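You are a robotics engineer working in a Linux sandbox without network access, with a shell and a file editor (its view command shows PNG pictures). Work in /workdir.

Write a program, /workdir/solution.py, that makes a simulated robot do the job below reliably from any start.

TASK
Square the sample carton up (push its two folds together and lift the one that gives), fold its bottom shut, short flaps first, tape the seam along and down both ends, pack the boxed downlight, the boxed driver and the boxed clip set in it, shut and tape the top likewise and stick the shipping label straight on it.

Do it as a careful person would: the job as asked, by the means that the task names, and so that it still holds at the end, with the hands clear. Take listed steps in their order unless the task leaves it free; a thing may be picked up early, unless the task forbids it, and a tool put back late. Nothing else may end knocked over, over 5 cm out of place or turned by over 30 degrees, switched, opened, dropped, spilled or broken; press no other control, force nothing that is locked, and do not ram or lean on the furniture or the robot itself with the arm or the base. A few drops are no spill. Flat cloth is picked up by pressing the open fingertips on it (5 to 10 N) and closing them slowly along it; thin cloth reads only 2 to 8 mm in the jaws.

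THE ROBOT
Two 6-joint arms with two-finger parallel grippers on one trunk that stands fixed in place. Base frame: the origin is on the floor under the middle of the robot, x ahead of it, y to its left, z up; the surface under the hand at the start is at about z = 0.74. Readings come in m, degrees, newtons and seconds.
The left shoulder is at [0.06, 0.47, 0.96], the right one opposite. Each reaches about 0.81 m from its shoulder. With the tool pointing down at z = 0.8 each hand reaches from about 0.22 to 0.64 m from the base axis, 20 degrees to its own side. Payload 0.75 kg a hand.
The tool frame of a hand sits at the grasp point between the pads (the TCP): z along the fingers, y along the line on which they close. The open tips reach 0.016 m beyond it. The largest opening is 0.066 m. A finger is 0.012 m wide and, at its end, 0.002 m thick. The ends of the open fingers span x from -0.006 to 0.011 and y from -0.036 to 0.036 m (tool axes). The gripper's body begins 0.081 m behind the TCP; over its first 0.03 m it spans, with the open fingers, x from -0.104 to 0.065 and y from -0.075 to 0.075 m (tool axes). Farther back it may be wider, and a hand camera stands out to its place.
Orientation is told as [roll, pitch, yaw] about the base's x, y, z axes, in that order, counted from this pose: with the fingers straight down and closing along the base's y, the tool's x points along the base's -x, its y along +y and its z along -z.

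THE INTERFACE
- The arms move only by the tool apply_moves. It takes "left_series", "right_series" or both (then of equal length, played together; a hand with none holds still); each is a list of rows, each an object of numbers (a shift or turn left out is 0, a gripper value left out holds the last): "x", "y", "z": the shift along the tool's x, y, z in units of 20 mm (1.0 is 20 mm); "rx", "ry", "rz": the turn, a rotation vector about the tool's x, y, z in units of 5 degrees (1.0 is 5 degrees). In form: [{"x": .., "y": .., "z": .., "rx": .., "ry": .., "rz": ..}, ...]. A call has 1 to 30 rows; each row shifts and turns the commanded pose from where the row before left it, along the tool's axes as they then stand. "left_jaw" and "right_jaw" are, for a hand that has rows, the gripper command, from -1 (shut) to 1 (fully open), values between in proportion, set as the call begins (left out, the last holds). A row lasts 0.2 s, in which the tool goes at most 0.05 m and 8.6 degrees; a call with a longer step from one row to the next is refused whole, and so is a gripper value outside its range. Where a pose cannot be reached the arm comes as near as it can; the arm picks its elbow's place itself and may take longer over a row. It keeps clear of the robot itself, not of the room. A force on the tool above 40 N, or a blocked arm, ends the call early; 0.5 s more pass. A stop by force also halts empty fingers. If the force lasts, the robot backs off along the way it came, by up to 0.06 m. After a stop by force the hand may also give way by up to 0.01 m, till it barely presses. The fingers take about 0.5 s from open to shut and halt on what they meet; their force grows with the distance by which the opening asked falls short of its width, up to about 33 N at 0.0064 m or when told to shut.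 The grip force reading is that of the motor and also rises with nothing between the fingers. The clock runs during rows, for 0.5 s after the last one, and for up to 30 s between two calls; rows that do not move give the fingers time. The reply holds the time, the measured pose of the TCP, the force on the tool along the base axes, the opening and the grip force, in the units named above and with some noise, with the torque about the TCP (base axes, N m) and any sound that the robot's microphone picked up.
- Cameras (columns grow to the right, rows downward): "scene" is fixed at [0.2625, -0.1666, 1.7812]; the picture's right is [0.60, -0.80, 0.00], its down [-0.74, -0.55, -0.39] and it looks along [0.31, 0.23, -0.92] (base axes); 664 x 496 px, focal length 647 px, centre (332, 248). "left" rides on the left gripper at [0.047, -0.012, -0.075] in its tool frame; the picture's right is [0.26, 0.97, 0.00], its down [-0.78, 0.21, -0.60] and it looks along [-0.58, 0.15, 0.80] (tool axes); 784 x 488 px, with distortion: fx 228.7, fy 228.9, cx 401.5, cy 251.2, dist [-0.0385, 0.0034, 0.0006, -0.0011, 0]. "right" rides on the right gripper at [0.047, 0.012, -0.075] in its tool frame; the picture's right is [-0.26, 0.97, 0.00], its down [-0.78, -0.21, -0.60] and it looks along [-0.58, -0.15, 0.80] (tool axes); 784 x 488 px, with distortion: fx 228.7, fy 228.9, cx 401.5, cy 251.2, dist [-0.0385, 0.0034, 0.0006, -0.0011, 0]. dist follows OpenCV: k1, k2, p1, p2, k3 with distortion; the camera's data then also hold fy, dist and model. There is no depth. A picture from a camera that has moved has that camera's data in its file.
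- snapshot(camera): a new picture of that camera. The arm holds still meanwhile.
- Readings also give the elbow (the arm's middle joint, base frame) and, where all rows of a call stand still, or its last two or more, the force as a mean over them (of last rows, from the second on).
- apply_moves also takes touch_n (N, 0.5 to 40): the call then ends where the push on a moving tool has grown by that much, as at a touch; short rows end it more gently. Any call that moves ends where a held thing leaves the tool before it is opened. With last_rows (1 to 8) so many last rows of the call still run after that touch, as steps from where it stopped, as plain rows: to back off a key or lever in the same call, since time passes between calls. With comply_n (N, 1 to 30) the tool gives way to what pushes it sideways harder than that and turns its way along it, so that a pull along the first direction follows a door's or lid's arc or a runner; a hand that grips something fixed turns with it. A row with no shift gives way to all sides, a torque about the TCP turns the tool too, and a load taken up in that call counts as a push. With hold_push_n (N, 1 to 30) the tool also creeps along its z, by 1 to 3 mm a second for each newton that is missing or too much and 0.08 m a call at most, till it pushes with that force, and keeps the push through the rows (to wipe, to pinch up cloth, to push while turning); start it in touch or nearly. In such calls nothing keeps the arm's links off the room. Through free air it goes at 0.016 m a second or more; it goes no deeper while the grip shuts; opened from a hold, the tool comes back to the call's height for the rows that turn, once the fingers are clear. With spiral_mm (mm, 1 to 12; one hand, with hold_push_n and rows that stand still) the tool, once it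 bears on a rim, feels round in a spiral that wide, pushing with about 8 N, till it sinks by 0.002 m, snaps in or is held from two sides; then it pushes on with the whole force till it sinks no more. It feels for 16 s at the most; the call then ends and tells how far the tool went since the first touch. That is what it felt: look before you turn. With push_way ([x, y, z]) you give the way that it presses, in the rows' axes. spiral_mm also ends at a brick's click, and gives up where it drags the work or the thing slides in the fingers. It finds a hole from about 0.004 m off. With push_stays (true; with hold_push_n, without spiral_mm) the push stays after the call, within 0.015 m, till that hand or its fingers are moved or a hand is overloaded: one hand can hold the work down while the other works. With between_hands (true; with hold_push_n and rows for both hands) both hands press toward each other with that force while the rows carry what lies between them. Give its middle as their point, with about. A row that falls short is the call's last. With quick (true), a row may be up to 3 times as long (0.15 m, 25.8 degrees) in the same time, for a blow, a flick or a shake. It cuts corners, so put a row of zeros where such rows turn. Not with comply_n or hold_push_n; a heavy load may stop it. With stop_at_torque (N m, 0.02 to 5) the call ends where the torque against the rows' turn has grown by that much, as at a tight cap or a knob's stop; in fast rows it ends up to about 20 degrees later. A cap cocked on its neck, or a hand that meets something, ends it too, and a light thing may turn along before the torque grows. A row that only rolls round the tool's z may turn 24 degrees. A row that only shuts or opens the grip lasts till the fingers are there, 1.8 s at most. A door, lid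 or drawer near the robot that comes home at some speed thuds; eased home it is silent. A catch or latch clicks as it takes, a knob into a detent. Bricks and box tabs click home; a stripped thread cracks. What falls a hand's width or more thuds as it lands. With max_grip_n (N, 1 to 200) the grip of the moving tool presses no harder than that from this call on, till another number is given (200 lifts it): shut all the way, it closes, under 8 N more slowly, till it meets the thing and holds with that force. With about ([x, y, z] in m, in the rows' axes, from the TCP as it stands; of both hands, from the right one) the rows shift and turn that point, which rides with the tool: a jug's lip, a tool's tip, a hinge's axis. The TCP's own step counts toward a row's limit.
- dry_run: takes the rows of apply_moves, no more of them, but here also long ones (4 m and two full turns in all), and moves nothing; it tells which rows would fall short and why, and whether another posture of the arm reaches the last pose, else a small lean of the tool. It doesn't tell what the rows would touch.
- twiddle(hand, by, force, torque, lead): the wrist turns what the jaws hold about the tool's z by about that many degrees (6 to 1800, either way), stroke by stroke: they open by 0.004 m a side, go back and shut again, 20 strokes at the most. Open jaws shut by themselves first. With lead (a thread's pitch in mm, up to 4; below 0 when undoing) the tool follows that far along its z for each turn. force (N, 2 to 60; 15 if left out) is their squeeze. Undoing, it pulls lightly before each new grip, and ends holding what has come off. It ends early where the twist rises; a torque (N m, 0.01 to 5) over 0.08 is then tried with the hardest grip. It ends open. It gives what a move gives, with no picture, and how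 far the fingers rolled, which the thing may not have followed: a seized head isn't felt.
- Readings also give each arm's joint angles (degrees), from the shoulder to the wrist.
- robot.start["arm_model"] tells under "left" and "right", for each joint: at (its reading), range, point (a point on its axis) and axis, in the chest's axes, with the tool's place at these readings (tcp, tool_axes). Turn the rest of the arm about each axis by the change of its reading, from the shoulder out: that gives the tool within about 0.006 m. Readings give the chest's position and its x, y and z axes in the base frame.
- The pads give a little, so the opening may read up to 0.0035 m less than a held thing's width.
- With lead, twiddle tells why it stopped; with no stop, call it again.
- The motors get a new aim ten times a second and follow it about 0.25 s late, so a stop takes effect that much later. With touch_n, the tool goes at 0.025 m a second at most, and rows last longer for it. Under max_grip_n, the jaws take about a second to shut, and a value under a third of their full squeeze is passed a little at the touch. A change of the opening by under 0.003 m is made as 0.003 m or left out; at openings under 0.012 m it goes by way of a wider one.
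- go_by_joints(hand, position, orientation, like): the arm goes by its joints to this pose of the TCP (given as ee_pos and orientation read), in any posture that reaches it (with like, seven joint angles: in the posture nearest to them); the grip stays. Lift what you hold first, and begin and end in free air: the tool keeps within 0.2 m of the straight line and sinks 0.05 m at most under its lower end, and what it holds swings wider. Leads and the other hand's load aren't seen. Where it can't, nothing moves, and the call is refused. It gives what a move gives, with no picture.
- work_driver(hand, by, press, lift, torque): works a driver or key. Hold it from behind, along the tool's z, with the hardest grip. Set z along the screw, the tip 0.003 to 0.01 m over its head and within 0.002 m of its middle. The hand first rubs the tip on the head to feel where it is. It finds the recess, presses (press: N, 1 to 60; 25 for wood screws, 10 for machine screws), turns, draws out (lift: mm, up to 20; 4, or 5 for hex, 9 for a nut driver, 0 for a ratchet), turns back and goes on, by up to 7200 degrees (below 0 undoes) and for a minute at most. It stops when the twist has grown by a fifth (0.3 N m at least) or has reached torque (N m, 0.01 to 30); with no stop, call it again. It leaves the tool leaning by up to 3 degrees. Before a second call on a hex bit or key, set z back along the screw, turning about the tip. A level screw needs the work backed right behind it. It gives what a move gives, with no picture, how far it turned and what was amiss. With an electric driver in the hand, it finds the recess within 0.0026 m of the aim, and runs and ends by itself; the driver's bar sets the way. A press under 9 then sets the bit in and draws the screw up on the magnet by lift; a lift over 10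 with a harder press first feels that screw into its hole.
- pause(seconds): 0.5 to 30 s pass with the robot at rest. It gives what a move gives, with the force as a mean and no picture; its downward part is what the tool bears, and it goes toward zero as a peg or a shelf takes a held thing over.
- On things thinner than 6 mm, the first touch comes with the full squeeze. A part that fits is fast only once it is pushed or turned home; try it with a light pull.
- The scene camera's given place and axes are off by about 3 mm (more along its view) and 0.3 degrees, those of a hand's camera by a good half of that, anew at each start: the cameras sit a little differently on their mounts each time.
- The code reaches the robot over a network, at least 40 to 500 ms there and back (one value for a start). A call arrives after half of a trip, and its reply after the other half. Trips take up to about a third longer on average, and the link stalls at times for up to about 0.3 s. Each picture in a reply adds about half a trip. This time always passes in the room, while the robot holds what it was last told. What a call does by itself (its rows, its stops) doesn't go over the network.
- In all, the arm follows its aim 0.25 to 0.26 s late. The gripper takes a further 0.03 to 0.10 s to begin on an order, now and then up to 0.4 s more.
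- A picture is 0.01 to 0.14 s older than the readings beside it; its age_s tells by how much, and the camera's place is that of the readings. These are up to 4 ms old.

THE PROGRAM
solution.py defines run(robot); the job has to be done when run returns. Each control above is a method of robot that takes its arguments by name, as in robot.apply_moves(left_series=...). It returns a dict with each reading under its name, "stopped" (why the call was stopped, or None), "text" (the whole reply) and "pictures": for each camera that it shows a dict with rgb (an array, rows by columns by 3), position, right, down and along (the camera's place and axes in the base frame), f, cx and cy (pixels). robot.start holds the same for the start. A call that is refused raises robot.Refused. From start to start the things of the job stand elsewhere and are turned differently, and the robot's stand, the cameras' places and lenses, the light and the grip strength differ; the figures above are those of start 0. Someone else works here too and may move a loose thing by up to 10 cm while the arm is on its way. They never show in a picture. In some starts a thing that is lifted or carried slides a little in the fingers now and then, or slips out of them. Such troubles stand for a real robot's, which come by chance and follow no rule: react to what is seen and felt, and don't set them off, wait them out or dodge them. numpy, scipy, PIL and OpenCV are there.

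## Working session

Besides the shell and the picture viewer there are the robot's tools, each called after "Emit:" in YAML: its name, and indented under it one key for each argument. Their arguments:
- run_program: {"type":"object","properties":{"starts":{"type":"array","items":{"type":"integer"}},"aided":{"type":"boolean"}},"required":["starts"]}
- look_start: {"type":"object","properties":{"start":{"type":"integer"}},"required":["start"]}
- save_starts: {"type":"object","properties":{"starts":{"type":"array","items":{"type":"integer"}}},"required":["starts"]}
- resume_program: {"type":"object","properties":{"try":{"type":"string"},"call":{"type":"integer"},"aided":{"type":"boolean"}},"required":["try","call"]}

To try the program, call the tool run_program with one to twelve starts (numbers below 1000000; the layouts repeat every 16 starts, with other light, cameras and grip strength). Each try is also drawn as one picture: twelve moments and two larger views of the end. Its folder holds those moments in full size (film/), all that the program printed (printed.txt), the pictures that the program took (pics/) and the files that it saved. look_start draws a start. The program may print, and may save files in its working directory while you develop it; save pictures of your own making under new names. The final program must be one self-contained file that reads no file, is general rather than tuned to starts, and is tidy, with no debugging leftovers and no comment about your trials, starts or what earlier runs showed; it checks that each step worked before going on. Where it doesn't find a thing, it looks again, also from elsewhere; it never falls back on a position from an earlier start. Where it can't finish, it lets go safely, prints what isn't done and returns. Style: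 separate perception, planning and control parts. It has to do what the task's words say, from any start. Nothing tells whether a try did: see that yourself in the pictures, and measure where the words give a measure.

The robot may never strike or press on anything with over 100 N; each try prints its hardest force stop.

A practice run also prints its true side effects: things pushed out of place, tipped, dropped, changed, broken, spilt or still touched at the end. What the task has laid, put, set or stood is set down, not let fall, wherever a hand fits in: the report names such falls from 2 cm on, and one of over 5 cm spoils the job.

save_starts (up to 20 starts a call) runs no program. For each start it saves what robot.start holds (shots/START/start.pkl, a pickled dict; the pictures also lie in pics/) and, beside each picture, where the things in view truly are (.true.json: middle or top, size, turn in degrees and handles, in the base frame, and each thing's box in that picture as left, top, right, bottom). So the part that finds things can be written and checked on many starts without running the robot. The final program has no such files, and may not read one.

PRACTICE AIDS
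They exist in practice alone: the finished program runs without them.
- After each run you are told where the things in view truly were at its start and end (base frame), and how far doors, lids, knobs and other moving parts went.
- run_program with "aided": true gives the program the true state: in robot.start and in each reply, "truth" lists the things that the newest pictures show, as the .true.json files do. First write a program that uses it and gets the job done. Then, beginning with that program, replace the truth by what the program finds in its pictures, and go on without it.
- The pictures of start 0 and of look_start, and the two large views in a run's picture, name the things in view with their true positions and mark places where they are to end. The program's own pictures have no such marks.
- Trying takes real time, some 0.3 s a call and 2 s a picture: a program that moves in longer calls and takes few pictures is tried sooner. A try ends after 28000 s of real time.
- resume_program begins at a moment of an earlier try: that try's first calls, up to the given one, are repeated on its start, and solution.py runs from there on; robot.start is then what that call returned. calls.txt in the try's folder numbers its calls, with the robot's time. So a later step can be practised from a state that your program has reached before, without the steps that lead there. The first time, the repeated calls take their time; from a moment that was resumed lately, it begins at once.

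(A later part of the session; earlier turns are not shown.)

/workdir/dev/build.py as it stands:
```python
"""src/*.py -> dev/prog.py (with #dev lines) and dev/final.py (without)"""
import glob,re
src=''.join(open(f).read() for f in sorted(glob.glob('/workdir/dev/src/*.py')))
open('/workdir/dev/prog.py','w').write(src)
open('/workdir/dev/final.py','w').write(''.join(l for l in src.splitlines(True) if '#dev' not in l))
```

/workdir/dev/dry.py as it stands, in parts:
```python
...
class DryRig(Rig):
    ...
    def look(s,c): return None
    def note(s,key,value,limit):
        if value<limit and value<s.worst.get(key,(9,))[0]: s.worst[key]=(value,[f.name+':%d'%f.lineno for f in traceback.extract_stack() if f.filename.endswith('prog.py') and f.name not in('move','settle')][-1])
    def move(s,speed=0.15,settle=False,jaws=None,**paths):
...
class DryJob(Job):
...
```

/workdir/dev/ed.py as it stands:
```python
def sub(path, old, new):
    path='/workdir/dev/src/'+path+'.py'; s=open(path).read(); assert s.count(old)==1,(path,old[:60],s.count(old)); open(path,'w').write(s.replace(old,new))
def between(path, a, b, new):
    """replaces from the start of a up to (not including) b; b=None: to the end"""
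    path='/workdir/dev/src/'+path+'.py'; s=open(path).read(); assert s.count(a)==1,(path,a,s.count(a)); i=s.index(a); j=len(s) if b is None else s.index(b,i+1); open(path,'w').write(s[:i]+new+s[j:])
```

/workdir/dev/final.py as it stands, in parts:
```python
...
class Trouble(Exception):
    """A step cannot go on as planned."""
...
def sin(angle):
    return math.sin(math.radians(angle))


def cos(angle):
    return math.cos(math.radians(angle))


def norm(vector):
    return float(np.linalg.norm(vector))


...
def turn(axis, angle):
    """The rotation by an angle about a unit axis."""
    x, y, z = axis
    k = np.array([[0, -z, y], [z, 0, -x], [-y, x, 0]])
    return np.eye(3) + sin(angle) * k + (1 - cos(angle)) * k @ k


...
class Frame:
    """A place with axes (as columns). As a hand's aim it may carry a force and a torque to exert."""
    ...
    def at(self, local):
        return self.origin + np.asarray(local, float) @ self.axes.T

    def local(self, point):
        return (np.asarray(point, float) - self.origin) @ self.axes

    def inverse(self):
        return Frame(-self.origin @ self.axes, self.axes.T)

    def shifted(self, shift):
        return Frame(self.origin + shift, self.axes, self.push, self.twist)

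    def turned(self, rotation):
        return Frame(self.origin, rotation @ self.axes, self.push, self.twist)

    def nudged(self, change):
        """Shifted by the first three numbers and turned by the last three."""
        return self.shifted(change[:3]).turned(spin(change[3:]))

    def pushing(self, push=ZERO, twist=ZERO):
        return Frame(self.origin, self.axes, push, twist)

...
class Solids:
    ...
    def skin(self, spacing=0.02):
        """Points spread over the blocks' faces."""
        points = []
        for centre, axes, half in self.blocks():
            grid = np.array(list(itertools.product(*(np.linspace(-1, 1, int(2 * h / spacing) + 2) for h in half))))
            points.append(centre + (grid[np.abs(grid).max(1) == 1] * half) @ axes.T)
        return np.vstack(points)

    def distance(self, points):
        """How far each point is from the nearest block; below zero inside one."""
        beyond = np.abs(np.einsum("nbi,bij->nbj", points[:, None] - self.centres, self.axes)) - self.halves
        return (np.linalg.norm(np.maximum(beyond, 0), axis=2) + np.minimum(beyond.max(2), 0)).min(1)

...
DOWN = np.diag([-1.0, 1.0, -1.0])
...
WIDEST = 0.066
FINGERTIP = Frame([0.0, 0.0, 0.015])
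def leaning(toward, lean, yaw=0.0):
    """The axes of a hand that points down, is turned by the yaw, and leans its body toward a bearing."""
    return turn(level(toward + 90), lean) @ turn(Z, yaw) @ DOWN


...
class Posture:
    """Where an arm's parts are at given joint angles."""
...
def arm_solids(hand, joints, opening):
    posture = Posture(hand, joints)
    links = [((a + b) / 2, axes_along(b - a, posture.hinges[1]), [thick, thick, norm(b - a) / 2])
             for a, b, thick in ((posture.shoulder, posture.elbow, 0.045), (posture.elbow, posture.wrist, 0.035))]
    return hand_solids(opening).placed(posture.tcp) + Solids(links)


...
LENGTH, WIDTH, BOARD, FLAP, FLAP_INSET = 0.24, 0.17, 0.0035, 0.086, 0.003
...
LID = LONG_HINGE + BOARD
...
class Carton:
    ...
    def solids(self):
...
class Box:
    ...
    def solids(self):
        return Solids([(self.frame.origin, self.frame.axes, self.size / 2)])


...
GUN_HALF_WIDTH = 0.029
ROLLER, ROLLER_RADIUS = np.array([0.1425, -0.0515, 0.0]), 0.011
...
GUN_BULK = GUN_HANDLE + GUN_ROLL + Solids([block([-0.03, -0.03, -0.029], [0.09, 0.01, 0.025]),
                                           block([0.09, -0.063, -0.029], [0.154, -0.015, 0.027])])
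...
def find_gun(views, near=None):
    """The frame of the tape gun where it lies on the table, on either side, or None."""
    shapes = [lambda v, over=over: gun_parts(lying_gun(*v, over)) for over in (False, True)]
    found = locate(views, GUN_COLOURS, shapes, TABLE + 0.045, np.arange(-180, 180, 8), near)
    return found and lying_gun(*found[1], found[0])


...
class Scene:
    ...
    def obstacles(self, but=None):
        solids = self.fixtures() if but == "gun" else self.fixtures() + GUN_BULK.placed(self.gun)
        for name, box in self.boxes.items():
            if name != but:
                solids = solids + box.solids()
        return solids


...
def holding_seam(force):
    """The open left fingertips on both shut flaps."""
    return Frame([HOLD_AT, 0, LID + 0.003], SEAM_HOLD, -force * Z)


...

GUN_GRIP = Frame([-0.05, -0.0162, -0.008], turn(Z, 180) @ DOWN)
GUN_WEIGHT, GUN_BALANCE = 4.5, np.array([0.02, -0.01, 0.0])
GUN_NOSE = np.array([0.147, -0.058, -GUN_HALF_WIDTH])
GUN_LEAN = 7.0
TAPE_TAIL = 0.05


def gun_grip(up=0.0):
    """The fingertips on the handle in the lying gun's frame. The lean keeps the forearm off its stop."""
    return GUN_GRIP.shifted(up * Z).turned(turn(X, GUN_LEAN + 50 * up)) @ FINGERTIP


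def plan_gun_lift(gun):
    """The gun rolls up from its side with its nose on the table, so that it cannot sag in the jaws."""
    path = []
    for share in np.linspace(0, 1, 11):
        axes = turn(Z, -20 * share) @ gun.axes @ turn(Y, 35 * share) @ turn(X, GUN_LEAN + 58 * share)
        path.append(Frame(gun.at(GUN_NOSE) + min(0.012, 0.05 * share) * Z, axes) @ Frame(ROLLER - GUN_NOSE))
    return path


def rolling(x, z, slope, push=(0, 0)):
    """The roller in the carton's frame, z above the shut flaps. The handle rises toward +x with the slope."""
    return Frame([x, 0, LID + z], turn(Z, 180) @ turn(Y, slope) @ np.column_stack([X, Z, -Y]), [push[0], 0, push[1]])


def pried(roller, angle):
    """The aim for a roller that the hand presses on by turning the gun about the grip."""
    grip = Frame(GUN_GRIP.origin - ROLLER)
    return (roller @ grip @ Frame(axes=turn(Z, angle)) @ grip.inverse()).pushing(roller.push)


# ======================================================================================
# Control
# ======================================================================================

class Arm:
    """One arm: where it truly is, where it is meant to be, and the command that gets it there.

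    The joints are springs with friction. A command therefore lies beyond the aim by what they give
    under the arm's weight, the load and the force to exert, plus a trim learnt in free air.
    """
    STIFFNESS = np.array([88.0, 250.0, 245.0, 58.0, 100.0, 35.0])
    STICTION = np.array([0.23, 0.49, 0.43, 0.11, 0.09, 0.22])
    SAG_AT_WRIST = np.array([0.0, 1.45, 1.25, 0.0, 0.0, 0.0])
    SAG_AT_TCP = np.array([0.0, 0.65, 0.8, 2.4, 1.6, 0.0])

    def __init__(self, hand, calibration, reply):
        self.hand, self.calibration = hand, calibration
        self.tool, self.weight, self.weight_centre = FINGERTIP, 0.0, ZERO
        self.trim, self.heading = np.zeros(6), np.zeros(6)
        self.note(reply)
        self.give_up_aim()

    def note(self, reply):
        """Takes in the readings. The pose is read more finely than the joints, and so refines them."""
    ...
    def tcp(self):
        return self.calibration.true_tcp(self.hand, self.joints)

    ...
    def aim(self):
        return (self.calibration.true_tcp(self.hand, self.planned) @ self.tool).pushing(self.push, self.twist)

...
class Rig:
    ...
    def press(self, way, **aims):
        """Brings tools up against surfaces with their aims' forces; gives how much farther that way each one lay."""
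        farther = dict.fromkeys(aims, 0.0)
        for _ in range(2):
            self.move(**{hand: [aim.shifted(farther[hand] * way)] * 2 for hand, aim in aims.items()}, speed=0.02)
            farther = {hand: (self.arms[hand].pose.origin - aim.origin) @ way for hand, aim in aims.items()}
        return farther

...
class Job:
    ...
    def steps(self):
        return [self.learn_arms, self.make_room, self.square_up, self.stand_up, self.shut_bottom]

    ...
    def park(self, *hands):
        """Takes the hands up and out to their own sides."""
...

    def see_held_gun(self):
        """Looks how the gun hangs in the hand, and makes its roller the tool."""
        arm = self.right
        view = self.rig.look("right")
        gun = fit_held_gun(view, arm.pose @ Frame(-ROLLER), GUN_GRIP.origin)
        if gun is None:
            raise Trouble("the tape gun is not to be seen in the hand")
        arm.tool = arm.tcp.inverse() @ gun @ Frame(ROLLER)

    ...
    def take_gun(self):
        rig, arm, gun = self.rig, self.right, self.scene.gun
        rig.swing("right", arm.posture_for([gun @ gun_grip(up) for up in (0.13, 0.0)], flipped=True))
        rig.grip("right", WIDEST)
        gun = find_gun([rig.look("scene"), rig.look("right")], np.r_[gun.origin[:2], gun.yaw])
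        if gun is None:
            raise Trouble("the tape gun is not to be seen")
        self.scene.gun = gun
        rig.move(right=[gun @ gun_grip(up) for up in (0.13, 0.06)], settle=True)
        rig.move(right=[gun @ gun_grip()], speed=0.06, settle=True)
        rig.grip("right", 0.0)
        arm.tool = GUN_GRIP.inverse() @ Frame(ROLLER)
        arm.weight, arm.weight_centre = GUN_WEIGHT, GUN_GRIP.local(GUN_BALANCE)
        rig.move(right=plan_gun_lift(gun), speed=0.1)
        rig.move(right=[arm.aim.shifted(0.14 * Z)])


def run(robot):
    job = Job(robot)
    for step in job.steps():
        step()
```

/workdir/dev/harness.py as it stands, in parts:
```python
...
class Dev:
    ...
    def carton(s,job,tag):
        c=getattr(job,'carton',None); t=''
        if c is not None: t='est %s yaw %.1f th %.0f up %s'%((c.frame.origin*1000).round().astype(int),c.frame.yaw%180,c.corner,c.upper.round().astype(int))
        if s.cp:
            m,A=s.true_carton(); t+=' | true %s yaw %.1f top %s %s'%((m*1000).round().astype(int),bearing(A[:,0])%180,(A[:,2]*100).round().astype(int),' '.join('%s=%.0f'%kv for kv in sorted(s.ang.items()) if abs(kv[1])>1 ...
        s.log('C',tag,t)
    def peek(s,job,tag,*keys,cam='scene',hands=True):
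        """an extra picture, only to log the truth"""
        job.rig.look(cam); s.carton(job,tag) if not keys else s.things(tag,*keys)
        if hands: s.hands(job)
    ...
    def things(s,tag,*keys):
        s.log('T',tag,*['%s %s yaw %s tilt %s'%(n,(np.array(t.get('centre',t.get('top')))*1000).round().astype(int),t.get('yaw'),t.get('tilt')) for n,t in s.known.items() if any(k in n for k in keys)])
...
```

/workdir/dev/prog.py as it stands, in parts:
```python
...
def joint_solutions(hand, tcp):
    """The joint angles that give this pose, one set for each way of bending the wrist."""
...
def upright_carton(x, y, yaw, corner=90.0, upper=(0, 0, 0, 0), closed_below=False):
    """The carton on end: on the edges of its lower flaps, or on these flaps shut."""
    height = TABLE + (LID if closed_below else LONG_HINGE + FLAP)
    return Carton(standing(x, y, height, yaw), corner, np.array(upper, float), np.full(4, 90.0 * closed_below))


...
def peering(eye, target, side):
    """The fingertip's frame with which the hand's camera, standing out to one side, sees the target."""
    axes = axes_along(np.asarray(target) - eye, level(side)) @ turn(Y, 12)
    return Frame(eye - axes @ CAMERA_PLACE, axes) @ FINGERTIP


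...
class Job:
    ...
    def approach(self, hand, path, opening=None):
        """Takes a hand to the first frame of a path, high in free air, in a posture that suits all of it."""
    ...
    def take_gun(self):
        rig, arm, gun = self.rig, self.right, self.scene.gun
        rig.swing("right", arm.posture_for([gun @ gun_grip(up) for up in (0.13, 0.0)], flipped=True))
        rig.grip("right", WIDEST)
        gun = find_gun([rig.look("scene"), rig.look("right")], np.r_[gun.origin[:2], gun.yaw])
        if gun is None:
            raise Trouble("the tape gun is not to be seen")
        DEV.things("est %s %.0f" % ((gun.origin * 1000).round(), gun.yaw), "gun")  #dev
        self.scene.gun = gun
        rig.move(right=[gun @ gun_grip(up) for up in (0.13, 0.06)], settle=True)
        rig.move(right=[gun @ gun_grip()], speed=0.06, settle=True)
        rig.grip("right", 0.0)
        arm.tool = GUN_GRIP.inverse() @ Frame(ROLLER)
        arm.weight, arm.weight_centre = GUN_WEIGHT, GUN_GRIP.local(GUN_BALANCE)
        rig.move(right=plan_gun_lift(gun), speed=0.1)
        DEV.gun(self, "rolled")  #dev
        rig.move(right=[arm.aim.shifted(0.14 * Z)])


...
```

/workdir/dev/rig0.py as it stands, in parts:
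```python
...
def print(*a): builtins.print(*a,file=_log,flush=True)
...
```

View /workdir/pics/m.png

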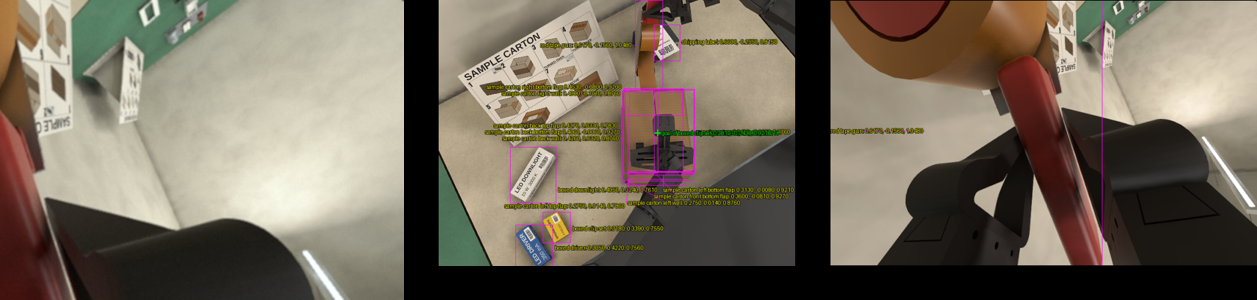

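```bash
cd /workdir
cat > /tmp/e.py <<'EOF'
from ed import *
between('47_plan_tape','def pried',None,'''def pried(roller, angle):
    """The aim for a roller that the hand presses on by turning the gun about the grip."""
    grip = Frame(GUN_GRIP.origin - ROLLER)
    return (roller @ grip @ Frame(axes=turn(Z, angle)) @ grip.inverse()).pushing(roller.push)


END = LENGTH / 2 + BOARD
WALL_SLOPES = {-1: 110.0, 1: 35.0}


def on_wall(end, z, pry=0.0, force=0.0, gap=0.0):
    """The roller on the wall at one end (-1 or 1) of the seam."""
    return pried(rolling(end * (END + ROLLER_RADIUS + gap), z, WALL_SLOPES[end], (-end * force, 0)), end * pry)


def on_edge(end, angle, slope, force=0.0, gap=0.0):
    """The roller on the edge at one end of the seam, this far round from the top toward the wall."""
    x, z = end * sin(angle), cos(angle)
    return rolling(end * END + x * (ROLLER_RADIUS + gap), z * (ROLLER_RADIUS + gap), slope, (-x * force, -z * force))


def on_top(x, slope, force=0.0):
    return rolling(x, ROLLER_RADIUS, slope, (0, -force))


def holding_down(x, y=0.0, up=0.0, force=0.0):
    """The open left fingertips straight down on the shut flaps."""
    return Frame([x, y, LID + up], leaning(0, 0, 180), -force * Z)
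''')
between('60_job','''        DEV.gun(self, "rolled")''','def run(robot)','''        rig.move(right=[arm.aim.shifted(0.14 * Z)])
        self.see_held_gun()

    def put_gun_back(self):
        rig, arm, gun = self.rig, self.right, self.scene.gun
        path = plan_gun_lift(gun)[::-1]
        top = arm.aim.origin[2]
        rig.move(right=[path[0].shifted(Z * (top - path[0].origin[2])), path[0].shifted(0.03 * Z)])
        self.see_held_gun()
        DEV.gun(self, "back")  #dev
        rig.move(right=path[:1], settle=True)
        rig.move(right=path[1:], speed=0.06)
        DEV.gun(self, "down")  #dev
        arm.tool, arm.weight = FINGERTIP, 0.0
        rig.grip("right", WIDEST)
        rig.move(right=[arm.aim.shifted(0.13 * Z).turned(turn(gun.axes[:, 0], 6))])
        DEV.peek(self, "laid", "gun", hands=False)  #dev

    def lean_on_wall(self, end, z):
        """Presses the roller on an end wall ever harder till the tape takes; gives the pry that this needs."""
        rig, frame = self.rig, self.carton.frame
        rig.move(right=[frame @ on_wall(end, z, gap=0.006)], speed=0.05, settle=True)
        DEV.gun(self, "ready")  #dev
        for pry in range(0, 25, 3):
            rig.heard.clear()
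            rig.move(right=[frame @ on_wall(end, z, pry, 4.5)], speed=0.03)
            DEV.gun(self, "pry %d" % pry)  #dev
            if any("rip" in sound for sound in rig.heard):
                break
        return pry

    def tape_seam(self):
        rig, arm, frame = self.rig, self.right, self.carton.frame
        self.take_gun()
        rig.move(right=[frame @ on_wall(-1, z, gap=gap) for z, gap in ((0.03, 0.04), (-TAPE_TAIL, 0.015))])
        self.see_held_gun()
        pry = self.lean_on_wall(-1, -TAPE_TAIL)
        rig.move(right=[frame @ on_wall(-1, z, pry + more, 4.5) for z, more in ((-TAPE_TAIL, 1), (0.0, 4))], speed=0.02)
        DEV.gun(self, "up")  #dev
        rig.move(right=[frame @ on_wall(-1, 0.004, pry / 3)], speed=0.05)
        self.see_held_gun()
        DEV.gun(self, "eased")  #dev
        rig.move(right=[frame @ on_edge(-1, 50, 110, gap=0.006)], speed=0.05, settle=True)
        DEV.gun(self, "at edge")  #dev
        rig.move(right=[frame @ on_edge(-1, angle, slope, force) for angle, slope, force in ((50, 110, 5), (25, 105, 8), (0, 90, 9))], speed=0.03)
        DEV.gun(self, "edge")  #dev
        frame = frame.shifted(-Z * rig.press(-Z, right=frame @ on_top(-END + 0.012, 85, 9))["right"])
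        rig.move(right=[frame @ on_top(-0.04, 85, 9)], speed=0.03)
        DEV.gun(self, "third")  #dev
        waiting = frame @ holding_down(0.04, -0.17, 0.08)
        rig.move(left=[frame @ holding_seam(0).shifted([0.03, 0, 0.04]), frame @ holding_seam(0).shifted([0.03, -0.15, 0.08]), waiting])
        DEV.peek(self, "left off", hands=False)  #dev
        rig.move(right=[frame @ on_top(0.04, 80, 9)], speed=0.03)
        DEV.gun(self, "two thirds")  #dev
        rig.move(right=[frame @ on_top(END - 0.015, 62, 9)], speed=0.03)
        DEV.gun(self, "top")  #dev
        rig.move(left=[frame @ holding_down(-0.04, y, 0.03) for y in (-0.12, 0)], settle=True)
        rig.press(-Z, left=frame @ holding_down(-0.04, force=14))
        rig.move(right=[frame @ on_edge(1, angle, slope, force) for angle, slope, force in ((0, 60, 8), (25, 50, 8), (50, 35, 7), (70, 35, 4))], speed=0.03)
        DEV.gun(self, "far edge")  #dev
        rig.move(right=[frame @ on_edge(1, 70, 35, gap=0.006)], speed=0.05)
        self.see_held_gun()
        pry = self.lean_on_wall(1, -0.012)
        rig.move(right=[frame @ on_wall(1, z, pry + more, 4.5) for z, more in ((-0.012, 1), (-TAPE_TAIL, 2))], speed=0.02)
        DEV.gun(self, "down")  #dev
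        rig.move(right=[frame @ on_wall(1, -TAPE_TAIL, gap=0.015)], speed=0.05)
        self.see_held_gun()
        rig.move(right=[frame @ rolling(END + 0.03, 0.13, 50)], speed=0.08)
        DEV.gun(self, "away")  #dev
        rig.move(left=[frame @ holding_down(-0.04, y, 0.06) for y in (0, -0.2)])
        self.park("left")
        self.put_gun_back()
        self.park("right")


''')
EOF
./py /tmp/e.py; python3 dev/build.py; cat dev/dry.py; cat dev/dry_more.py
```

```text
"""Runs the job with a perfect robot and expected states: checks reach, joint limits and clearance on the 16 layouts."""
import sys; sys.path.insert(0,'/workdir/dev')
from prog import *
import prog,json,glob,pickle,cmodel,traceback,time
np.set_printoptions(suppress=True,linewidth=220,precision=2)
class Quiet:
    def __getattr__(s,n): return lambda *a,**k:None
    def log(s,*a): s.__dict__.setdefault('lines',[]).append(' '.join(map(str,a)))
def layout(k):
    T=json.load(open('/workdir/dev/layouts.json'))[str(k)]; c=T['sample carton']; yaw=c['yaw']+180
    flat=np.r_[np.array(c['centre'][:2])-level(yaw)[:2]*0.085,yaw]
    g=T['red tape gun']; l=T['shipping label']; f=T['leaflet']; front={0:.28,12:.28,6:.23,15:.23}.get(k,.18)+0.008
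    return flat,Scene(front,{7:.4,6:.45}.get(k,.5),standing(*f['centre'][:2],TABLE,f['yaw']+90)@Frame([-0.092,0,0]),standing(*l['centre'],l['yaw']+90),lying_gun(*g['centre'][:2],g['yaw']),{n:lying_box(BOX_SIZES[n],*T['boxed '+n]['centre'][:2],T['boxed '+n]['yaw']) for n in BOX_SIZES})
SHUT=hand_solids(0.0).skin(0.015)
class DryRig(Rig):
    def __init__(s):
        s.calibration=Calibration(); s.heard=[]; s.at_rest=True; s.time=0; r={}
        for h in HANDS:
            t=Posture(h,PARKED).tcp; r.update({h+'_ee_pos':t.origin,h+'_orientation':Rotation.from_matrix(t.axes@DOWN).as_euler('xyz',degrees=True),h+'_joint angles':np.insert(PARKED,2,0),h+'_opening':WIDEST,h+'_wrist_force':ZERO,h+'_ft_torque':ZERO})
        s.arms={h:Arm(h,s.calibration,r) for h in HANDS}; s.left,s.right=s.arms.values(); s.worst={}; s.holding={}
    def call(s,name,**k):
        for a in s.arms.values():
            a.joints=a.planned
            if a.hand+'_jaw' in k: a.opening=(k[a.hand+'_jaw']+1)/2*WIDEST
        s.time+=k.get('seconds',0.5)+0.2*len(k.get('left_series',k.get('right_series',[])))
        return {'stopped':None}
    def grip(s,hand,opening,most=None):
        a=s.arms[hand]; a.opening=opening; s.holding.pop(hand,None)
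        if opening<0.01:
            tip=(a.tcp@FINGERTIP).origin[None]; sc=s.job.scene
            for n,b in sc.boxes.items():
                if b.solids().distance(tip)[0]<0.003: a.opening=b.size[1]; s.holding[hand]=n
            if GUN_HANDLE.placed(sc.gun).distance(tip)[0]<0.012: a.opening=0.019; s.holding[hand]='gun'
            if hand not in s.holding and a.opening==0: a.opening=0.002
        return a.opening
    def look(s,c): return None
    def note(s,key,value,limit):
        if value<limit and value<s.worst.get(key,(9,))[0]: s.worst[key]=(value,[f.name+':%d'%f.lineno for f in traceback.extract_stack() if f.filename.endswith('prog.py') and f.name not in('move','settle')][-1])
    def move(s,speed=0.15,settle=False,jaws=None,**paths):
        arms=[s.arms[h] for h in paths]; dense=densify([[a.aim]+list(paths[a.hand]) for a in arms],0.02); sc=s.job.scene
        C={a.hand:a.course(f) for a,f in zip(arms,dense)}
        for i in range(len(dense[0])):
            q={h:C[h][i] if h in C else s.arms[h].planned for h in HANDS}; op={h:(jaws or {}).get(h,s.arms[h].opening) for h in HANDS}
            sk={h:Posture(h,q[h]).tcp.at(OPEN_HAND if op[h]>0.03 else SHUT) for h in HANDS}
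            for h in C:
                s.note(h[0]+' joint',joint_margin(q[h])/1000,0.004); s.note(h[0]+' sing',abs(q[h][4])/1000,0.006)
                body=sk[h][(OPEN_HAND if op[h]>0.03 else SHUT)[:,2]<-0.025]; s.note(h[0]+' table',body[:,2].min()-TABLE,0.008)
                s.note(h[0]+' fixt',sc.fixtures().distance(body).min(),0.012)
                tip=(Posture(h,q[h]).tcp@FINGERTIP).origin[None]
                for n,S in [('gun',GUN_BULK.placed(sc.gun))]+[(n,b.solids()) for n,b in sc.boxes.items()]:
                    if s.holding.get(h)!=n and n not in s.holding.values() and not (op[h]>0.03 and S.distance(tip)[0]<0.05): s.note(h[0]+' '+n,S.distance(sk[h]).min(),0.006)
                if s.watch_carton: s.note(h[0]+' carton',s.job.carton.solids().distance(body).min(),0.004)
            if norm(sk['left'][0]-sk['right'][0])<0.45: s.note('hands',arm_solids('left',q['left'],op['left']).distance(sk['right']).min(),0.015)
        Rig.move(s,speed,False,jaws,**paths)
class DryJob(Job):
    def __init__(s,k):
        s.rig=DryRig(); s.rig.job=s; s.rig.watch_carton=False; s.left,s.right=s.rig.left,s.rig.right; s.flat,s.scene=layout(k); s.carton=flat_carton(*s.flat); s.extra_init()
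    def extra_init(s): pass
    def learn_arms(s): pass
    def see_flat_carton(s): return np.r_[s.carton.frame.origin[:2],s.carton.frame.yaw]
    def see_carton(s,make,guesses,*a,**k): s.carton=make(*guesses[0])
    def see_lying_carton(s,corners): g=s.carton.ground; s.carton=lying_carton(*g.origin[:2],g.yaw+90,28 if s.carton.corner<10 else 90)
    def see_box(s,name,*a,**k): return s.scene.boxes[name]
    def transfer(s,hand,name,grip,spot): s.notes.append('%s:%s'%(hand[0],name[:3])); Job.transfer(s,hand,name,grip,spot)
    def approach(s,*a,**k):
        s.rig.watch_carton=True; Job.approach(s,*a,**k); s.rig.watch_carton=False
exec(open('/workdir/dev/dry_more.py').read())
if __name__=='__main__':
    only=sys.argv[2].split(',') if len(sys.argv)>2 else None
    for k in (range(16) if len(sys.argv)<2 or sys.argv[1]=='all' else map(int,sys.argv[1].split(','))):
        prog.DEV=Quiet(); job=DryJob(k); job.notes=[]; out=''; t0=time.time()
        for step in job.steps():
            job.rig.worst={}; prog.DEV.lines=[]
            try: step()
            except Trouble as e: out+='\n    FAIL %s: %s %s %s'%(step.__name__,e,[f.name+':%d'%f.lineno for f in traceback.extract_tb(e.__traceback__)][1:4],prog.DEV.lines[-2:]); break
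            finally:
                if job.rig.worst and (only is None or step.__name__ in only): out+='\n    '+step.__name__+': '+', '.join('%s %.0f (%s)'%(n,v*1000,w) for n,(v,w) in job.rig.worst.items())
        print(k,'work',job.work*1000,' '.join(job.notes),'%.0fs/%.0fs'%(job.rig.time,time.time()-t0),out)
```

```bash
cd /workdir; cat > /tmp/e.py <<'EOF'
from ed import *
sub('60_job','''        gun = find_gun([rig.look("scene"), rig.look("right")], np.r_[gun.origin[:2], gun.yaw])
        if gun is None:
            raise Trouble("the tape gun is not to be seen")
        DEV.things("est %s %.0f" % ((gun.origin * 1000).round(), gun.yaw), "gun")  #dev
        self.scene.gun = gun
''','''        gun = self.see_gun()
''')
sub('60_job','''    def see_held_gun(self):''','''    def see_gun(self):
        known = self.scene.gun
        gun = find_gun([self.rig.look("scene"), self.rig.look("right")], np.r_[known.origin[:2], known.yaw])
        if gun is None:
            raise Trouble("the tape gun is not to be seen")
        DEV.things("est %s %.0f" % ((gun.origin * 1000).round(), gun.yaw), "gun")  #dev
        self.scene.gun = gun
        return gun

    def see_held_gun(self):''')
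sub('60_job','self.stand_up, self.shut_bottom]','self.stand_up, self.shut_bottom, self.tape_seam]')
EOF
./py /tmp/e.py; python3 dev/build.py
cat > dev/dry_more.py <<'EOF'
import os
GUN_SKIN=GUN_BULK.skin(0.015); HANG=eval(os.environ.get('HANG','[(-6,13,0),(-3,22,7),(-3,26,-7)]'))
def see_held_gun(s):
    r,d,p=HANG[min(s.pries,2)]; G=GUN_GRIP.origin
    s.right.tool=GUN_GRIP.inverse()@Frame(G)@Frame().nudged(np.array([0.004*s.pries,0,0,r,d,p]))@Frame(ROLLER-G)
def see_gun(s): s.pries=0; return s.scene.gun
def lean_on_wall(s,end,z):
    s.pries+=1; s.rig.move(right=[s.carton.frame@on_wall(end,z,gap=0.006),s.carton.frame@on_wall(end,z,14,4.5)]); return 14
DryJob.see_held_gun,DryJob.see_gun,DryJob.lean_on_wall=see_held_gun,see_gun,lean_on_wall
def held(s,q,sk,op):
    if s.holding.get('right')=='gun' and s.right.weight:
        sc=s.job.scene; P=(Posture('right',q['right']).tcp@s.right.tool@Frame(-ROLLER)).at(GUN_SKIN)
        s.note('G fixt',sc.obstacles(but='gun').distance(P).min(),0.012); s.note('G left',arm_solids('left',q['left'],op['left']).distance(P).min(),0.015)
        if norm(P.mean(0)[:2]-s.job.carton.frame.origin[:2])>0.36 or 1: s.note('r carton',s.job.carton.solids().distance(sk['right']).min(),0.01)
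DryRig.held=held
EOF
sed -i "s/^            if norm(sk\['left'\]\[0\]-sk\['right'\]\[0\])<0.45/            s.held(q,sk,op)\n&/" dev/dry.py; ./py dev/dry.py 11,0,4,5,2 tape_seam
```

```text
11 work [385. -40.] l:cli 364s/7s 
    FAIL tape_seam: the right arm's joints cannot follow at [ 0.36 -0.01  1.14]: [  58.    0.   98. -185.  -13.  182.] ['tape_seam:2020', 'move:41', 'course:1452'] []
0 work [418. -40.] l:dow l:dri l:cli 405s/6s 
    FAIL tape_seam: the right arm's joints cannot follow at [0.36 0.   1.14]: [  59.    3.   95. -199.  -13.  192.] ['tape_seam:2022', 'move:41', 'course:1452'] []
4 work [385. -40.] l:dri 368s/7s 
    FAIL tape_seam: the right arm's joints cannot follow at [ 0.36 -0.01  1.14]: [  58.    0.   98. -185.  -13.  182.] ['tape_seam:2020', 'move:41', 'course:1452'] []
    tape_seam: r joint 2 (take_gun:1968)
5 work [385. -20.] l:dow 369s/8s 
    FAIL tape_seam: the right arm's joints cannot follow at [ 0.38 -0.    1.14]: [  55.    4.   94. -174.  -14.  171.] ['tape_seam:2020', 'move:41', 'course:1452'] []
2 work [385. -40.] l:dow l:cli r:dri l:dri 397s/9s 
    FAIL tape_seam: the right arm's joints cannot follow at [ 0.42 -0.47  1.04]: [ -27.   14.  100. -121. -104.    4.] ['tape_seam:2001', 'take_gun:1968', 'move:41'] []
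```

```bash
cd /workdir
cat > /tmp/e.py <<'EOF'
from ed import *
between('47_plan_tape','GUN_GRIP = ','def rolling','''GUN_GRIP = Frame([-0.05, -0.0162, -0.008], turn(Z, 180) @ DOWN)
GUN_WEIGHT, GUN_BALANCE = 4.5, np.array([0.02, -0.01, 0.0])
GUN_NOSE = np.array([0.147, -0.058, -GUN_HALF_WIDTH])
TAPE_TAIL = 0.05


def gun_grip(up=0.0):
    """The fingertips on the handle in the lying gun's frame.

    The sideways lean keeps the forearm off its stop; the one toward the nose allows for the gun's sag.
    """
    return GUN_GRIP.shifted(up * Z).turned(turn(X, 7 + 50 * up) @ turn(Y, 7 - 50 * up)) @ FINGERTIP


def plan_gun_lift(gun):
    """The gun rolls up from its side with its nose near the table, so that it cannot sag far, and rises."""
    def rolled(share, up):
        axes = turn(Z, -20 * share) @ gun.axes @ turn(Y, 28 * share) @ turn(X, 58 * share)
        return Frame(gun.at(GUN_NOSE) + up * Z, axes) @ Frame(ROLLER - GUN_NOSE)

    return [rolled(share, min(0.01, 0.05 * share)) for share in np.linspace(0, 1, 11)] + [rolled(1.2, 0.05), rolled(1.45, 0.15)]


''')
sub('60_job','''        arm.tool = GUN_GRIP.inverse() @ Frame(ROLLER)
        arm.weight, arm.weight_centre = GUN_WEIGHT, GUN_GRIP.local(GUN_BALANCE)
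        rig.move(right=plan_gun_lift(gun), speed=0.1)
        rig.move(right=[arm.aim.shifted(0.14 * Z)])
''','''        held = FINGERTIP @ gun_grip().inverse()
        arm.tool, arm.weight, arm.weight_centre = held @ Frame(ROLLER), GUN_WEIGHT, held.at(GUN_BALANCE)
        rig.move(right=plan_gun_lift(gun), speed=0.1)
''')
sub('60_job','''        rig.move(right=[path[0].shifted(Z * (top - path[0].origin[2])), path[0].shifted(0.03 * Z)])
        self.see_held_gun()
        DEV.gun(self, "back")  #dev
        rig.move(right=path[:1], settle=True)
        rig.move(right=path[1:], speed=0.06)
''','''        rig.move(right=[path[0].shifted(Z * (top - path[0].origin[2])), path[0]])
        self.see_held_gun()
        DEV.gun(self, "back")  #dev
        rig.move(right=path[1:2], settle=True)
        rig.move(right=path[2:], speed=0.06)
''')
EOF
./py /tmp/e.py; python3 dev/build.py; for H in '[(-7,4,0),(-3,9,7),(-3,14,-7)]' '[(-7,-7,0),(-6,-9,2),(-6,-10,-2)]'; do HANG=$H ./py dev/dry.py 11,0,4,5,2 tape_seam | cut -c1-330; done
```

```text
11 work [385. -40.] l:cli 371s/6s 
    FAIL tape_seam: the left arm is too short to reach [0.46 0.07 0.99] ['tape_seam:2025', 'move:41', 'course:1454'] []
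0 work [418. -40.] l:dow l:dri l:cli 407s/8s 
    FAIL tape_seam: the left arm is too short to reach [0.48 0.1  1.01] ['tape_seam:2025', 'move:41', 'course:1454'] []
4 work [385. -40.] l:dri 374s/8s 
    FAIL tape_seam: the left arm is too short to reach [0.46 0.07 0.99] ['tape_seam:2025', 'move:41', 'course:1454'] []
    tape_seam: r joint 3 (take_gun:1965)
5 work [385. -20.] l:dow 374s/8s 
    FAIL tape_seam: the left arm is too short to reach [0.47 0.08 0.98] ['tape_seam:2025', 'move:41', 'course:1454'] []
2 work [385. -40.] l:dow l:cli r:dri l:dri 429s/9s 
    FAIL tape_seam: the left arm is too short to reach [0.46 0.07 0.99] ['tape_seam:2025', 'move:41', 'course:1454'] []
    tape_seam: r joint 3 (take_gun:1969)
11 work [385. -40.] l:cli 371s/6s 
    FAIL tape_seam: the left arm is too short to reach [0.46 0.07 0.99] ['tape_seam:2025', 'move:41', 'course:1454'] []
0 work [418. -40.] l:dow l:dri l:cli 407s/7s 
    FAIL tape_seam: the left arm is too short to reach [0.48 0.1  1.01] ['tape_seam:2025', 'move:41', 'course:1454'] []
4 work [385. -40.] l:dri 374s/7s 
    FAIL tape_seam: the left arm is too short to reach [0.46 0.07 0.99] ['tape_seam:2025', 'move:41', 'course:1454'] []
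    tape_seam: r joint 3 (take_gun:1965)
5 work [385. -20.] l:dow 374s/8s 
    FAIL tape_seam: the left arm is too short to reach [0.47 0.08 0.98] ['tape_seam:2025', 'move:41', 'course:1454'] []
2 work [385. -40.] l:dow l:cli r:dri l:dri 429s/10s 
    FAIL tape_seam: the left arm is too short to reach [0.46 0.07 0.99] ['tape_seam:2025', 'move:41', 'course:1454'] []
    tape_seam: r joint 3 (take_gun:1969)
```

```bash
cd /workdir; cat > /tmp/e.py <<'EOF'
from ed import *
between('47_plan_tape','def holding_down',None,'''def holding_aside(force=0.0, up=0.0):
    """The open left fingertips on the far flap, leaning out of the gun's way."""
    return Frame([0.03, -0.064, LID + 0.003 + up], leaning(-90, 30, 270), -force * Z)
''')
between('60_job','        waiting = frame @','        rig.move(right=[frame @ on_top(0.04','''        rig.move(left=[frame @ holding_seam(0).shifted([0.01, 0, 0.02]), frame @ holding_aside(up=0.02)], settle=True)
        DEV.peek(self, "left off", hands=False)  #dev
        rig.press(-Z, left=frame @ holding_aside(8))
''')
sub('60_job','''        rig.move(left=[frame @ holding_down(-0.04, y, 0.03) for y in (-0.12, 0)], settle=True)
        rig.press(-Z, left=frame @ holding_down(-0.04, force=14))
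''','''        rig.move(left=[self.left.aim.pushing(-18 * Z)], speed=0.03)
''')
sub('60_job','''[frame @ holding_down(-0.04, y, 0.06) for y in (0, -0.2)]''','''[frame @ holding_aside(up=up) for up in (0.0, 0.06)]''')
EOF
./py /tmp/e.py; python3 dev/build.py; for H in '[(-7,4,0),(-3,9,7),(-3,14,-7)]' '[(-7,-7,0),(-6,-9,2),(-6,-10,-2)]'; do HANG=$H ./py dev/dry.py 11,0,4,5,2 tape_seam | cut -c1-330; done
```

```text
11 work [385. -40.] l:cli 396s/8s 
    FAIL tape_seam: the right arm's joints cannot follow at [ 0.3  -0.17  1.23]: [  59.  -32.  119.  127.  -20. -179.] ['tape_seam:2039', 'put_gun_back:1976', 'move:41'] []
0 work [418. -40.] l:dow l:dri l:cli 432s/9s 
    FAIL tape_seam: the right arm's joints cannot follow at [ 0.31 -0.06  1.23]: [  63.  -15.  106.  125.  -13. -175.] ['tape_seam:2039', 'put_gun_back:1976', 'move:41'] []
4 work [385. -40.] l:dri 399s/8s 
    FAIL tape_seam: the right arm's joints cannot follow at [ 0.28 -0.1   1.23]: [  64.  -24.  114.  129.  -14. -180.] ['tape_seam:2039', 'put_gun_back:1976', 'move:41'] []
    tape_seam: r joint 3 (take_gun:1965)
5 work [385. -20.] l:dow 400s/8s 
    FAIL tape_seam: the right arm's joints cannot follow at [ 0.29 -0.09  1.23]: [  63.  -21.  112.  133.  -13. -185.] ['tape_seam:2039', 'put_gun_back:1976', 'move:41'] []
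2 work [385. -40.] l:dow l:cli r:dri l:dri 455s/8s 
    FAIL tape_seam: the right arm's joints cannot follow at [ 0.26 -0.12  1.23]: [  67.  -28.  117.  125.  -18. -176.] ['tape_seam:2039', 'put_gun_back:1976', 'move:41'] []
    tape_seam: r joint 3 (take_gun:1969)
11 work [385. -40.] l:cli 413s/9s 
0 work [418. -40.] l:dow l:dri l:cli 447s/10s 
    tape_seam: r joint 3 (put_gun_back:1980)
4 work [385. -40.] l:dri 414s/9s 
    tape_seam: r joint 1 (put_gun_back:1980)
5 work [385. -20.] l:dow 415s/8s 
2 work [385. -40.] l:dow l:cli r:dri l:dri 455s/9s 
    FAIL tape_seam: the right arm's joints cannot follow at [ 0.43 -0.47  1.22]: [ -31.    2.  100.  -87. -106.   28.] ['tape_seam:2039', 'put_gun_back:1976', 'move:41'] []
    tape_seam: r joint 3 (take_gun:1969)
```

```bash
cd /workdir; cat > /tmp/k.py <<'EOF'
from prog import *
np.set_printoptions(suppress=True,linewidth=220,precision=0)
def tool(r,d,p): G=GUN_GRIP.origin; return GUN_GRIP.inverse()@Frame(G)@Frame().nudged(np.array([0.004,0,0,r,d,p]))@Frame(ROLLER-G)
for closed in (False,True):
  for seam in (152,160,168):
    F=upright_carton(.385,-.04,seam,closed_below=closed).frame
    for h in ((-7,-8,0),(-4,10,7)):
        out=[]
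        for P in (on_wall(-1,-.05),on_top(-.1,85),on_top(0,80),on_top(.11,62),on_wall(1,0),on_wall(1,-.05,14),rolling(END+.03,.1,50)):
            s=joint_solutions('right',F@P@tool(*h).inverse()); out.append(str(s[1][3:].round().astype(int)) if s else '-')
        print(int(closed),seam,h,*out)
EOF
./py /tmp/k.py | sed -E 's/ +/ /g; s/\[ /[/g'
```

```text
0 152 (-7, -8, 0) [-44 -47 56] [-34 -40 26] [-9 -38 -2] [25 -45 -50] [31 -54 -79] [25 -60 -87] [46 -37 -84]
0 152 (-4, 10, 7) [-83 -43 97] [-82 -24 79] [-41 -9 36] [69 -28 -84] [66 -49 -102] [58 -55 -104] [93 -39 -123]
0 160 (-7, -8, 0) [-55 -49 67] [-47 -45 38] [-27 -41 14] [9 -43 -35] [19 -55 -69] [14 -62 -78] [31 -33 -69]
0 160 (-4, 10, 7) [-91 -49 106] [-89 -34 84] [-71 -19 64] [50 -19 -68] [55 -44 -92] [47 -54 -94] [89 -30 -119]
0 168 (-7, -8, 0) [-65 -52 79] [-58 -50 48] [-42 -47 27] [-10 -44 -20] [6 -56 -59] [1 -65 -70] [10 -30 -49]
0 168 (-4, 10, 7) [-98 -57 115] [-94 -43 88] [-82 -30 71] [8 -14 -29] [42 -40 -81] [34 -52 -84] [84 -20 -115]
1 152 (-7, -8, 0) [-38 -56 47] [-27 -53 16] [-7 -53 -5] [21 -58 -42] [27 -66 -72] [23 -70 -81] [35 -49 -70]
1 152 (-4, 10, 7) [-71 -46 81] [-55 -30 49] [-15 -23 10] [48 -36 -60] [57 -55 -87] [52 -62 -92] [75 -41 -99]
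1 160 (-7, -8, 0) [-49 -56 57] [-39 -55 26] [-21 -55 6] [7 -59 -33] [17 -69 -64] [12 -75 -75] [22 -47 -59]
1 160 (-4, 10, 7) [-81 -50 91] [-69 -36 60] [-41 -28 31] [28 -32 -44] [46 -54 -77] [41 -63 -83] [64 -34 -90]
1 168 (-7, -8, 0) [-59 -57 68] [-50 -58 35] [-35 -58 16] [-8 -61 -23] [5 -73 -57] [1 -80 -70] [7 -47 -46]
1 168 (-4, 10, 7) [-90 -56 102] [-79 -44 68] [-59 -35 45] [4 -30 -25] [32 -54 -67] [29 -66 -75] [49 -27 -77]
```

```bash
cd /workdir; cat > /tmp/e.py <<'EOF'
from ed import *
sub('47_plan_tape','def holding_aside','''def plan_leaving_seam():
    """Up from the far wall and back over the carton. The gun leans, so that the wrist stays bent."""
    return [rolling(x, 0.06, slope).shifted(y * Y).turned(turn(X, lean))
            for x, y, slope, lean in ((END + 0.04, 0, 50, 20), (0.0, 0.06, 75, 20), (-0.08, 0.16, 70, 0))]


def holding_aside''')
sub('60_job','''        top = arm.aim.origin[2]
        rig.move(right=[path[0].shifted(Z * (top - path[0].origin[2])), path[0]])
''','''        rig.move(right=path[:1])
''')
sub('60_job','''        rig.move(right=[frame @ rolling(END + 0.03, 0.13, 50)], speed=0.08)
''','''        away = [frame @ roller for roller in plan_leaving_seam()]
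        rig.move(right=away[:1], speed=0.08)
''')
sub('60_job','''        self.park("left")
        self.put_gun_back()''','''        self.park("left")
        rig.move(right=away[1:])
        self.put_gun_back()''')
EOF
./py /tmp/e.py; python3 dev/build.py; for H in '[(-7,4,0),(-3,9,7),(-3,16,-7)]' '[(-7,-7,0),(-6,-9,2),(-6,-10,-2)]'; do HANG=$H ./py dev/dry.py 11,0,4,5,2 tape_seam | cut -c1-330; done
cat > solution.py <<'EOF'
import sys; sys.path.insert(0,'/workdir/dev')
import harness
from prog import *
def f(job,dev,mark):
    rig=job.rig; F=job.carton.frame
    for h,eye,side in (('right',[-.27,.08,.13],20),('left',[.27,-.08,.13],-70)):
        P=peering(F.at(eye),F.at([eye[0]*.45,0,.03]),side); job.approach(h,[P]); rig.look(h); job.park(h)
    rig.look('scene')
def run(robot): harness.run(robot,extra=f)
EOF
```

```text
11 work [385. -40.] l:cli 387s/8s 
    FAIL tape_seam: the right arm's joints cannot follow at [0.18 0.15 1.15]: [  90.   28.   52.  135.  -56. -180.] ['tape_seam:2041', 'move:41', 'course:1460'] []
0 work [418. -40.] l:dow l:dri l:cli 423s/9s 
    FAIL tape_seam: the right arm's joints cannot follow at [0.21 0.14 1.14]: [  87.   25.   62.  130.  -47. -174.] ['tape_seam:2041', 'move:41', 'course:1460'] []
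4 work [385. -40.] l:dri 390s/8s 
    FAIL tape_seam: the right arm's joints cannot follow at [0.18 0.15 1.15]: [  90.   28.   52.  135.  -56. -180.] ['tape_seam:2041', 'move:41', 'course:1460'] []
    tape_seam: r joint 3 (take_gun:1971)
5 work [385. -20.] l:dow 390s/8s 
    FAIL tape_seam: the right arm's joints cannot follow at [0.18 0.16 1.14]: [  90.   29.   54.  130.  -52. -174.] ['tape_seam:2041', 'move:41', 'course:1460'] []
2 work [385. -40.] l:dow l:cli r:dri l:dri 445s/10s 
    FAIL tape_seam: the right arm's joints cannot follow at [0.18 0.15 1.15]: [  90.   28.   52.  135.  -56. -180.] ['tape_seam:2041', 'move:41', 'course:1460'] []
    tape_seam: r joint 3 (take_gun:1975)
11 work [385. -40.] l:cli 395s/7s 
    FAIL tape_seam: the right arm's joints cannot follow at [0.35 0.   1.18]: [  57.    1.   99.  120.    3. -141.] ['tape_seam:2045', 'move:41', 'course:1460'] []
0 work [418. -40.] l:dow l:dri l:cli 431s/9s 
    FAIL tape_seam: the right arm's joints cannot follow at [0.34 0.04 1.17]: [ 61.   6.  94.  10.  -1. -35.] ['tape_seam:2045', 'move:41', 'course:1460'] []
4 work [385. -40.] l:dri 398s/8s 
    FAIL tape_seam: the right arm's joints cannot follow at [0.35 0.   1.18]: [  57.    1.   99.  120.    3. -141.] ['tape_seam:2045', 'move:41', 'course:1460'] []
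    tape_seam: r joint 3 (take_gun:1971)
5 work [385. -20.] l:dow 402s/8s 
    FAIL tape_seam: the right arm's joints cannot follow at [ 0.4  -0.27  1.1 ]: [   3.   -3.  133.  112.   78. -176.] ['tape_seam:2046', 'put_gun_back:1981', 'move:41'] []
    tape_seam: r sing 1 (tape_seam:2045)
2 work [385. -40.] l:dow l:cli r:dri l:dri 454s/10s 
    FAIL tape_seam: the right arm's joints cannot follow at [0.35 0.   1.18]: [  57.    1.   99.  120.    3. -141.] ['tape_seam:2045', 'move:41', 'course:1460'] []
    tape_seam: r joint 3 (take_gun:1975)
```

```bash
cd /workdir; sed -i 's/((END + 0.04, 0, 50, 20), (0.0, 0.06, 75, 20)/((END + 0.04, 0, 50, -20), (0.0, 0.08, 75, -20)/' dev/src/47_plan_tape.py; python3 dev/build.py; for H in '[(-7,4,0),(-3,9,7),(-3,16,-7)]' '[(-7,-7,0),(-6,-9,2),(-6,-10,-2)]'; do HANG=$H ./py dev/dry.py 11,0,4,5,2 tape_seam | cut -c1-330; done
```

```text
11 work [385. -40.] l:cli 403s/8s 
    FAIL tape_seam: the right arm's joints cannot follow at [ 0.37 -0.43  0.77]: [   8.   15.  141. -180.   -8.   18.] ['tape_seam:2046', 'put_gun_back:1985', 'move:41'] []
0 work [418. -40.] l:dow l:dri l:cli 448s/9s 
    tape_seam: r joint 2 (put_gun_back:1985)
4 work [385. -40.] l:dri 416s/8s 
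    tape_seam: r joint 3 (take_gun:1971)
5 work [385. -20.] l:dow 406s/8s 
    FAIL tape_seam: the right arm's joints cannot follow at [ 0.34 -0.33  0.77]: [  26.   16.  140. -175.   -9.   11.] ['tape_seam:2046', 'put_gun_back:1985', 'move:41'] []
2 work [385. -40.] l:dow l:cli r:dri l:dri 471s/9s 
    tape_seam: r joint 3 (take_gun:1975)
11 work [385. -40.] l:cli 412s/8s 
0 work [418. -40.] l:dow l:dri l:cli 446s/9s 
    tape_seam: r joint 3 (put_gun_back:1985)
4 work [385. -40.] l:dri 413s/8s 
    tape_seam: r joint 1 (put_gun_back:1985)
5 work [385. -20.] l:dow 415s/8s 
2 work [385. -40.] l:dow l:cli r:dri l:dri 457s/9s 
    FAIL tape_seam: the right arm's joints cannot follow at [ 0.43 -0.47  1.06]: [ -31.   16.  116.  -95. -105.   -3.] ['tape_seam:2046', 'put_gun_back:1981', 'move:41'] []
    tape_seam: r joint 3 (take_gun:1975)
```

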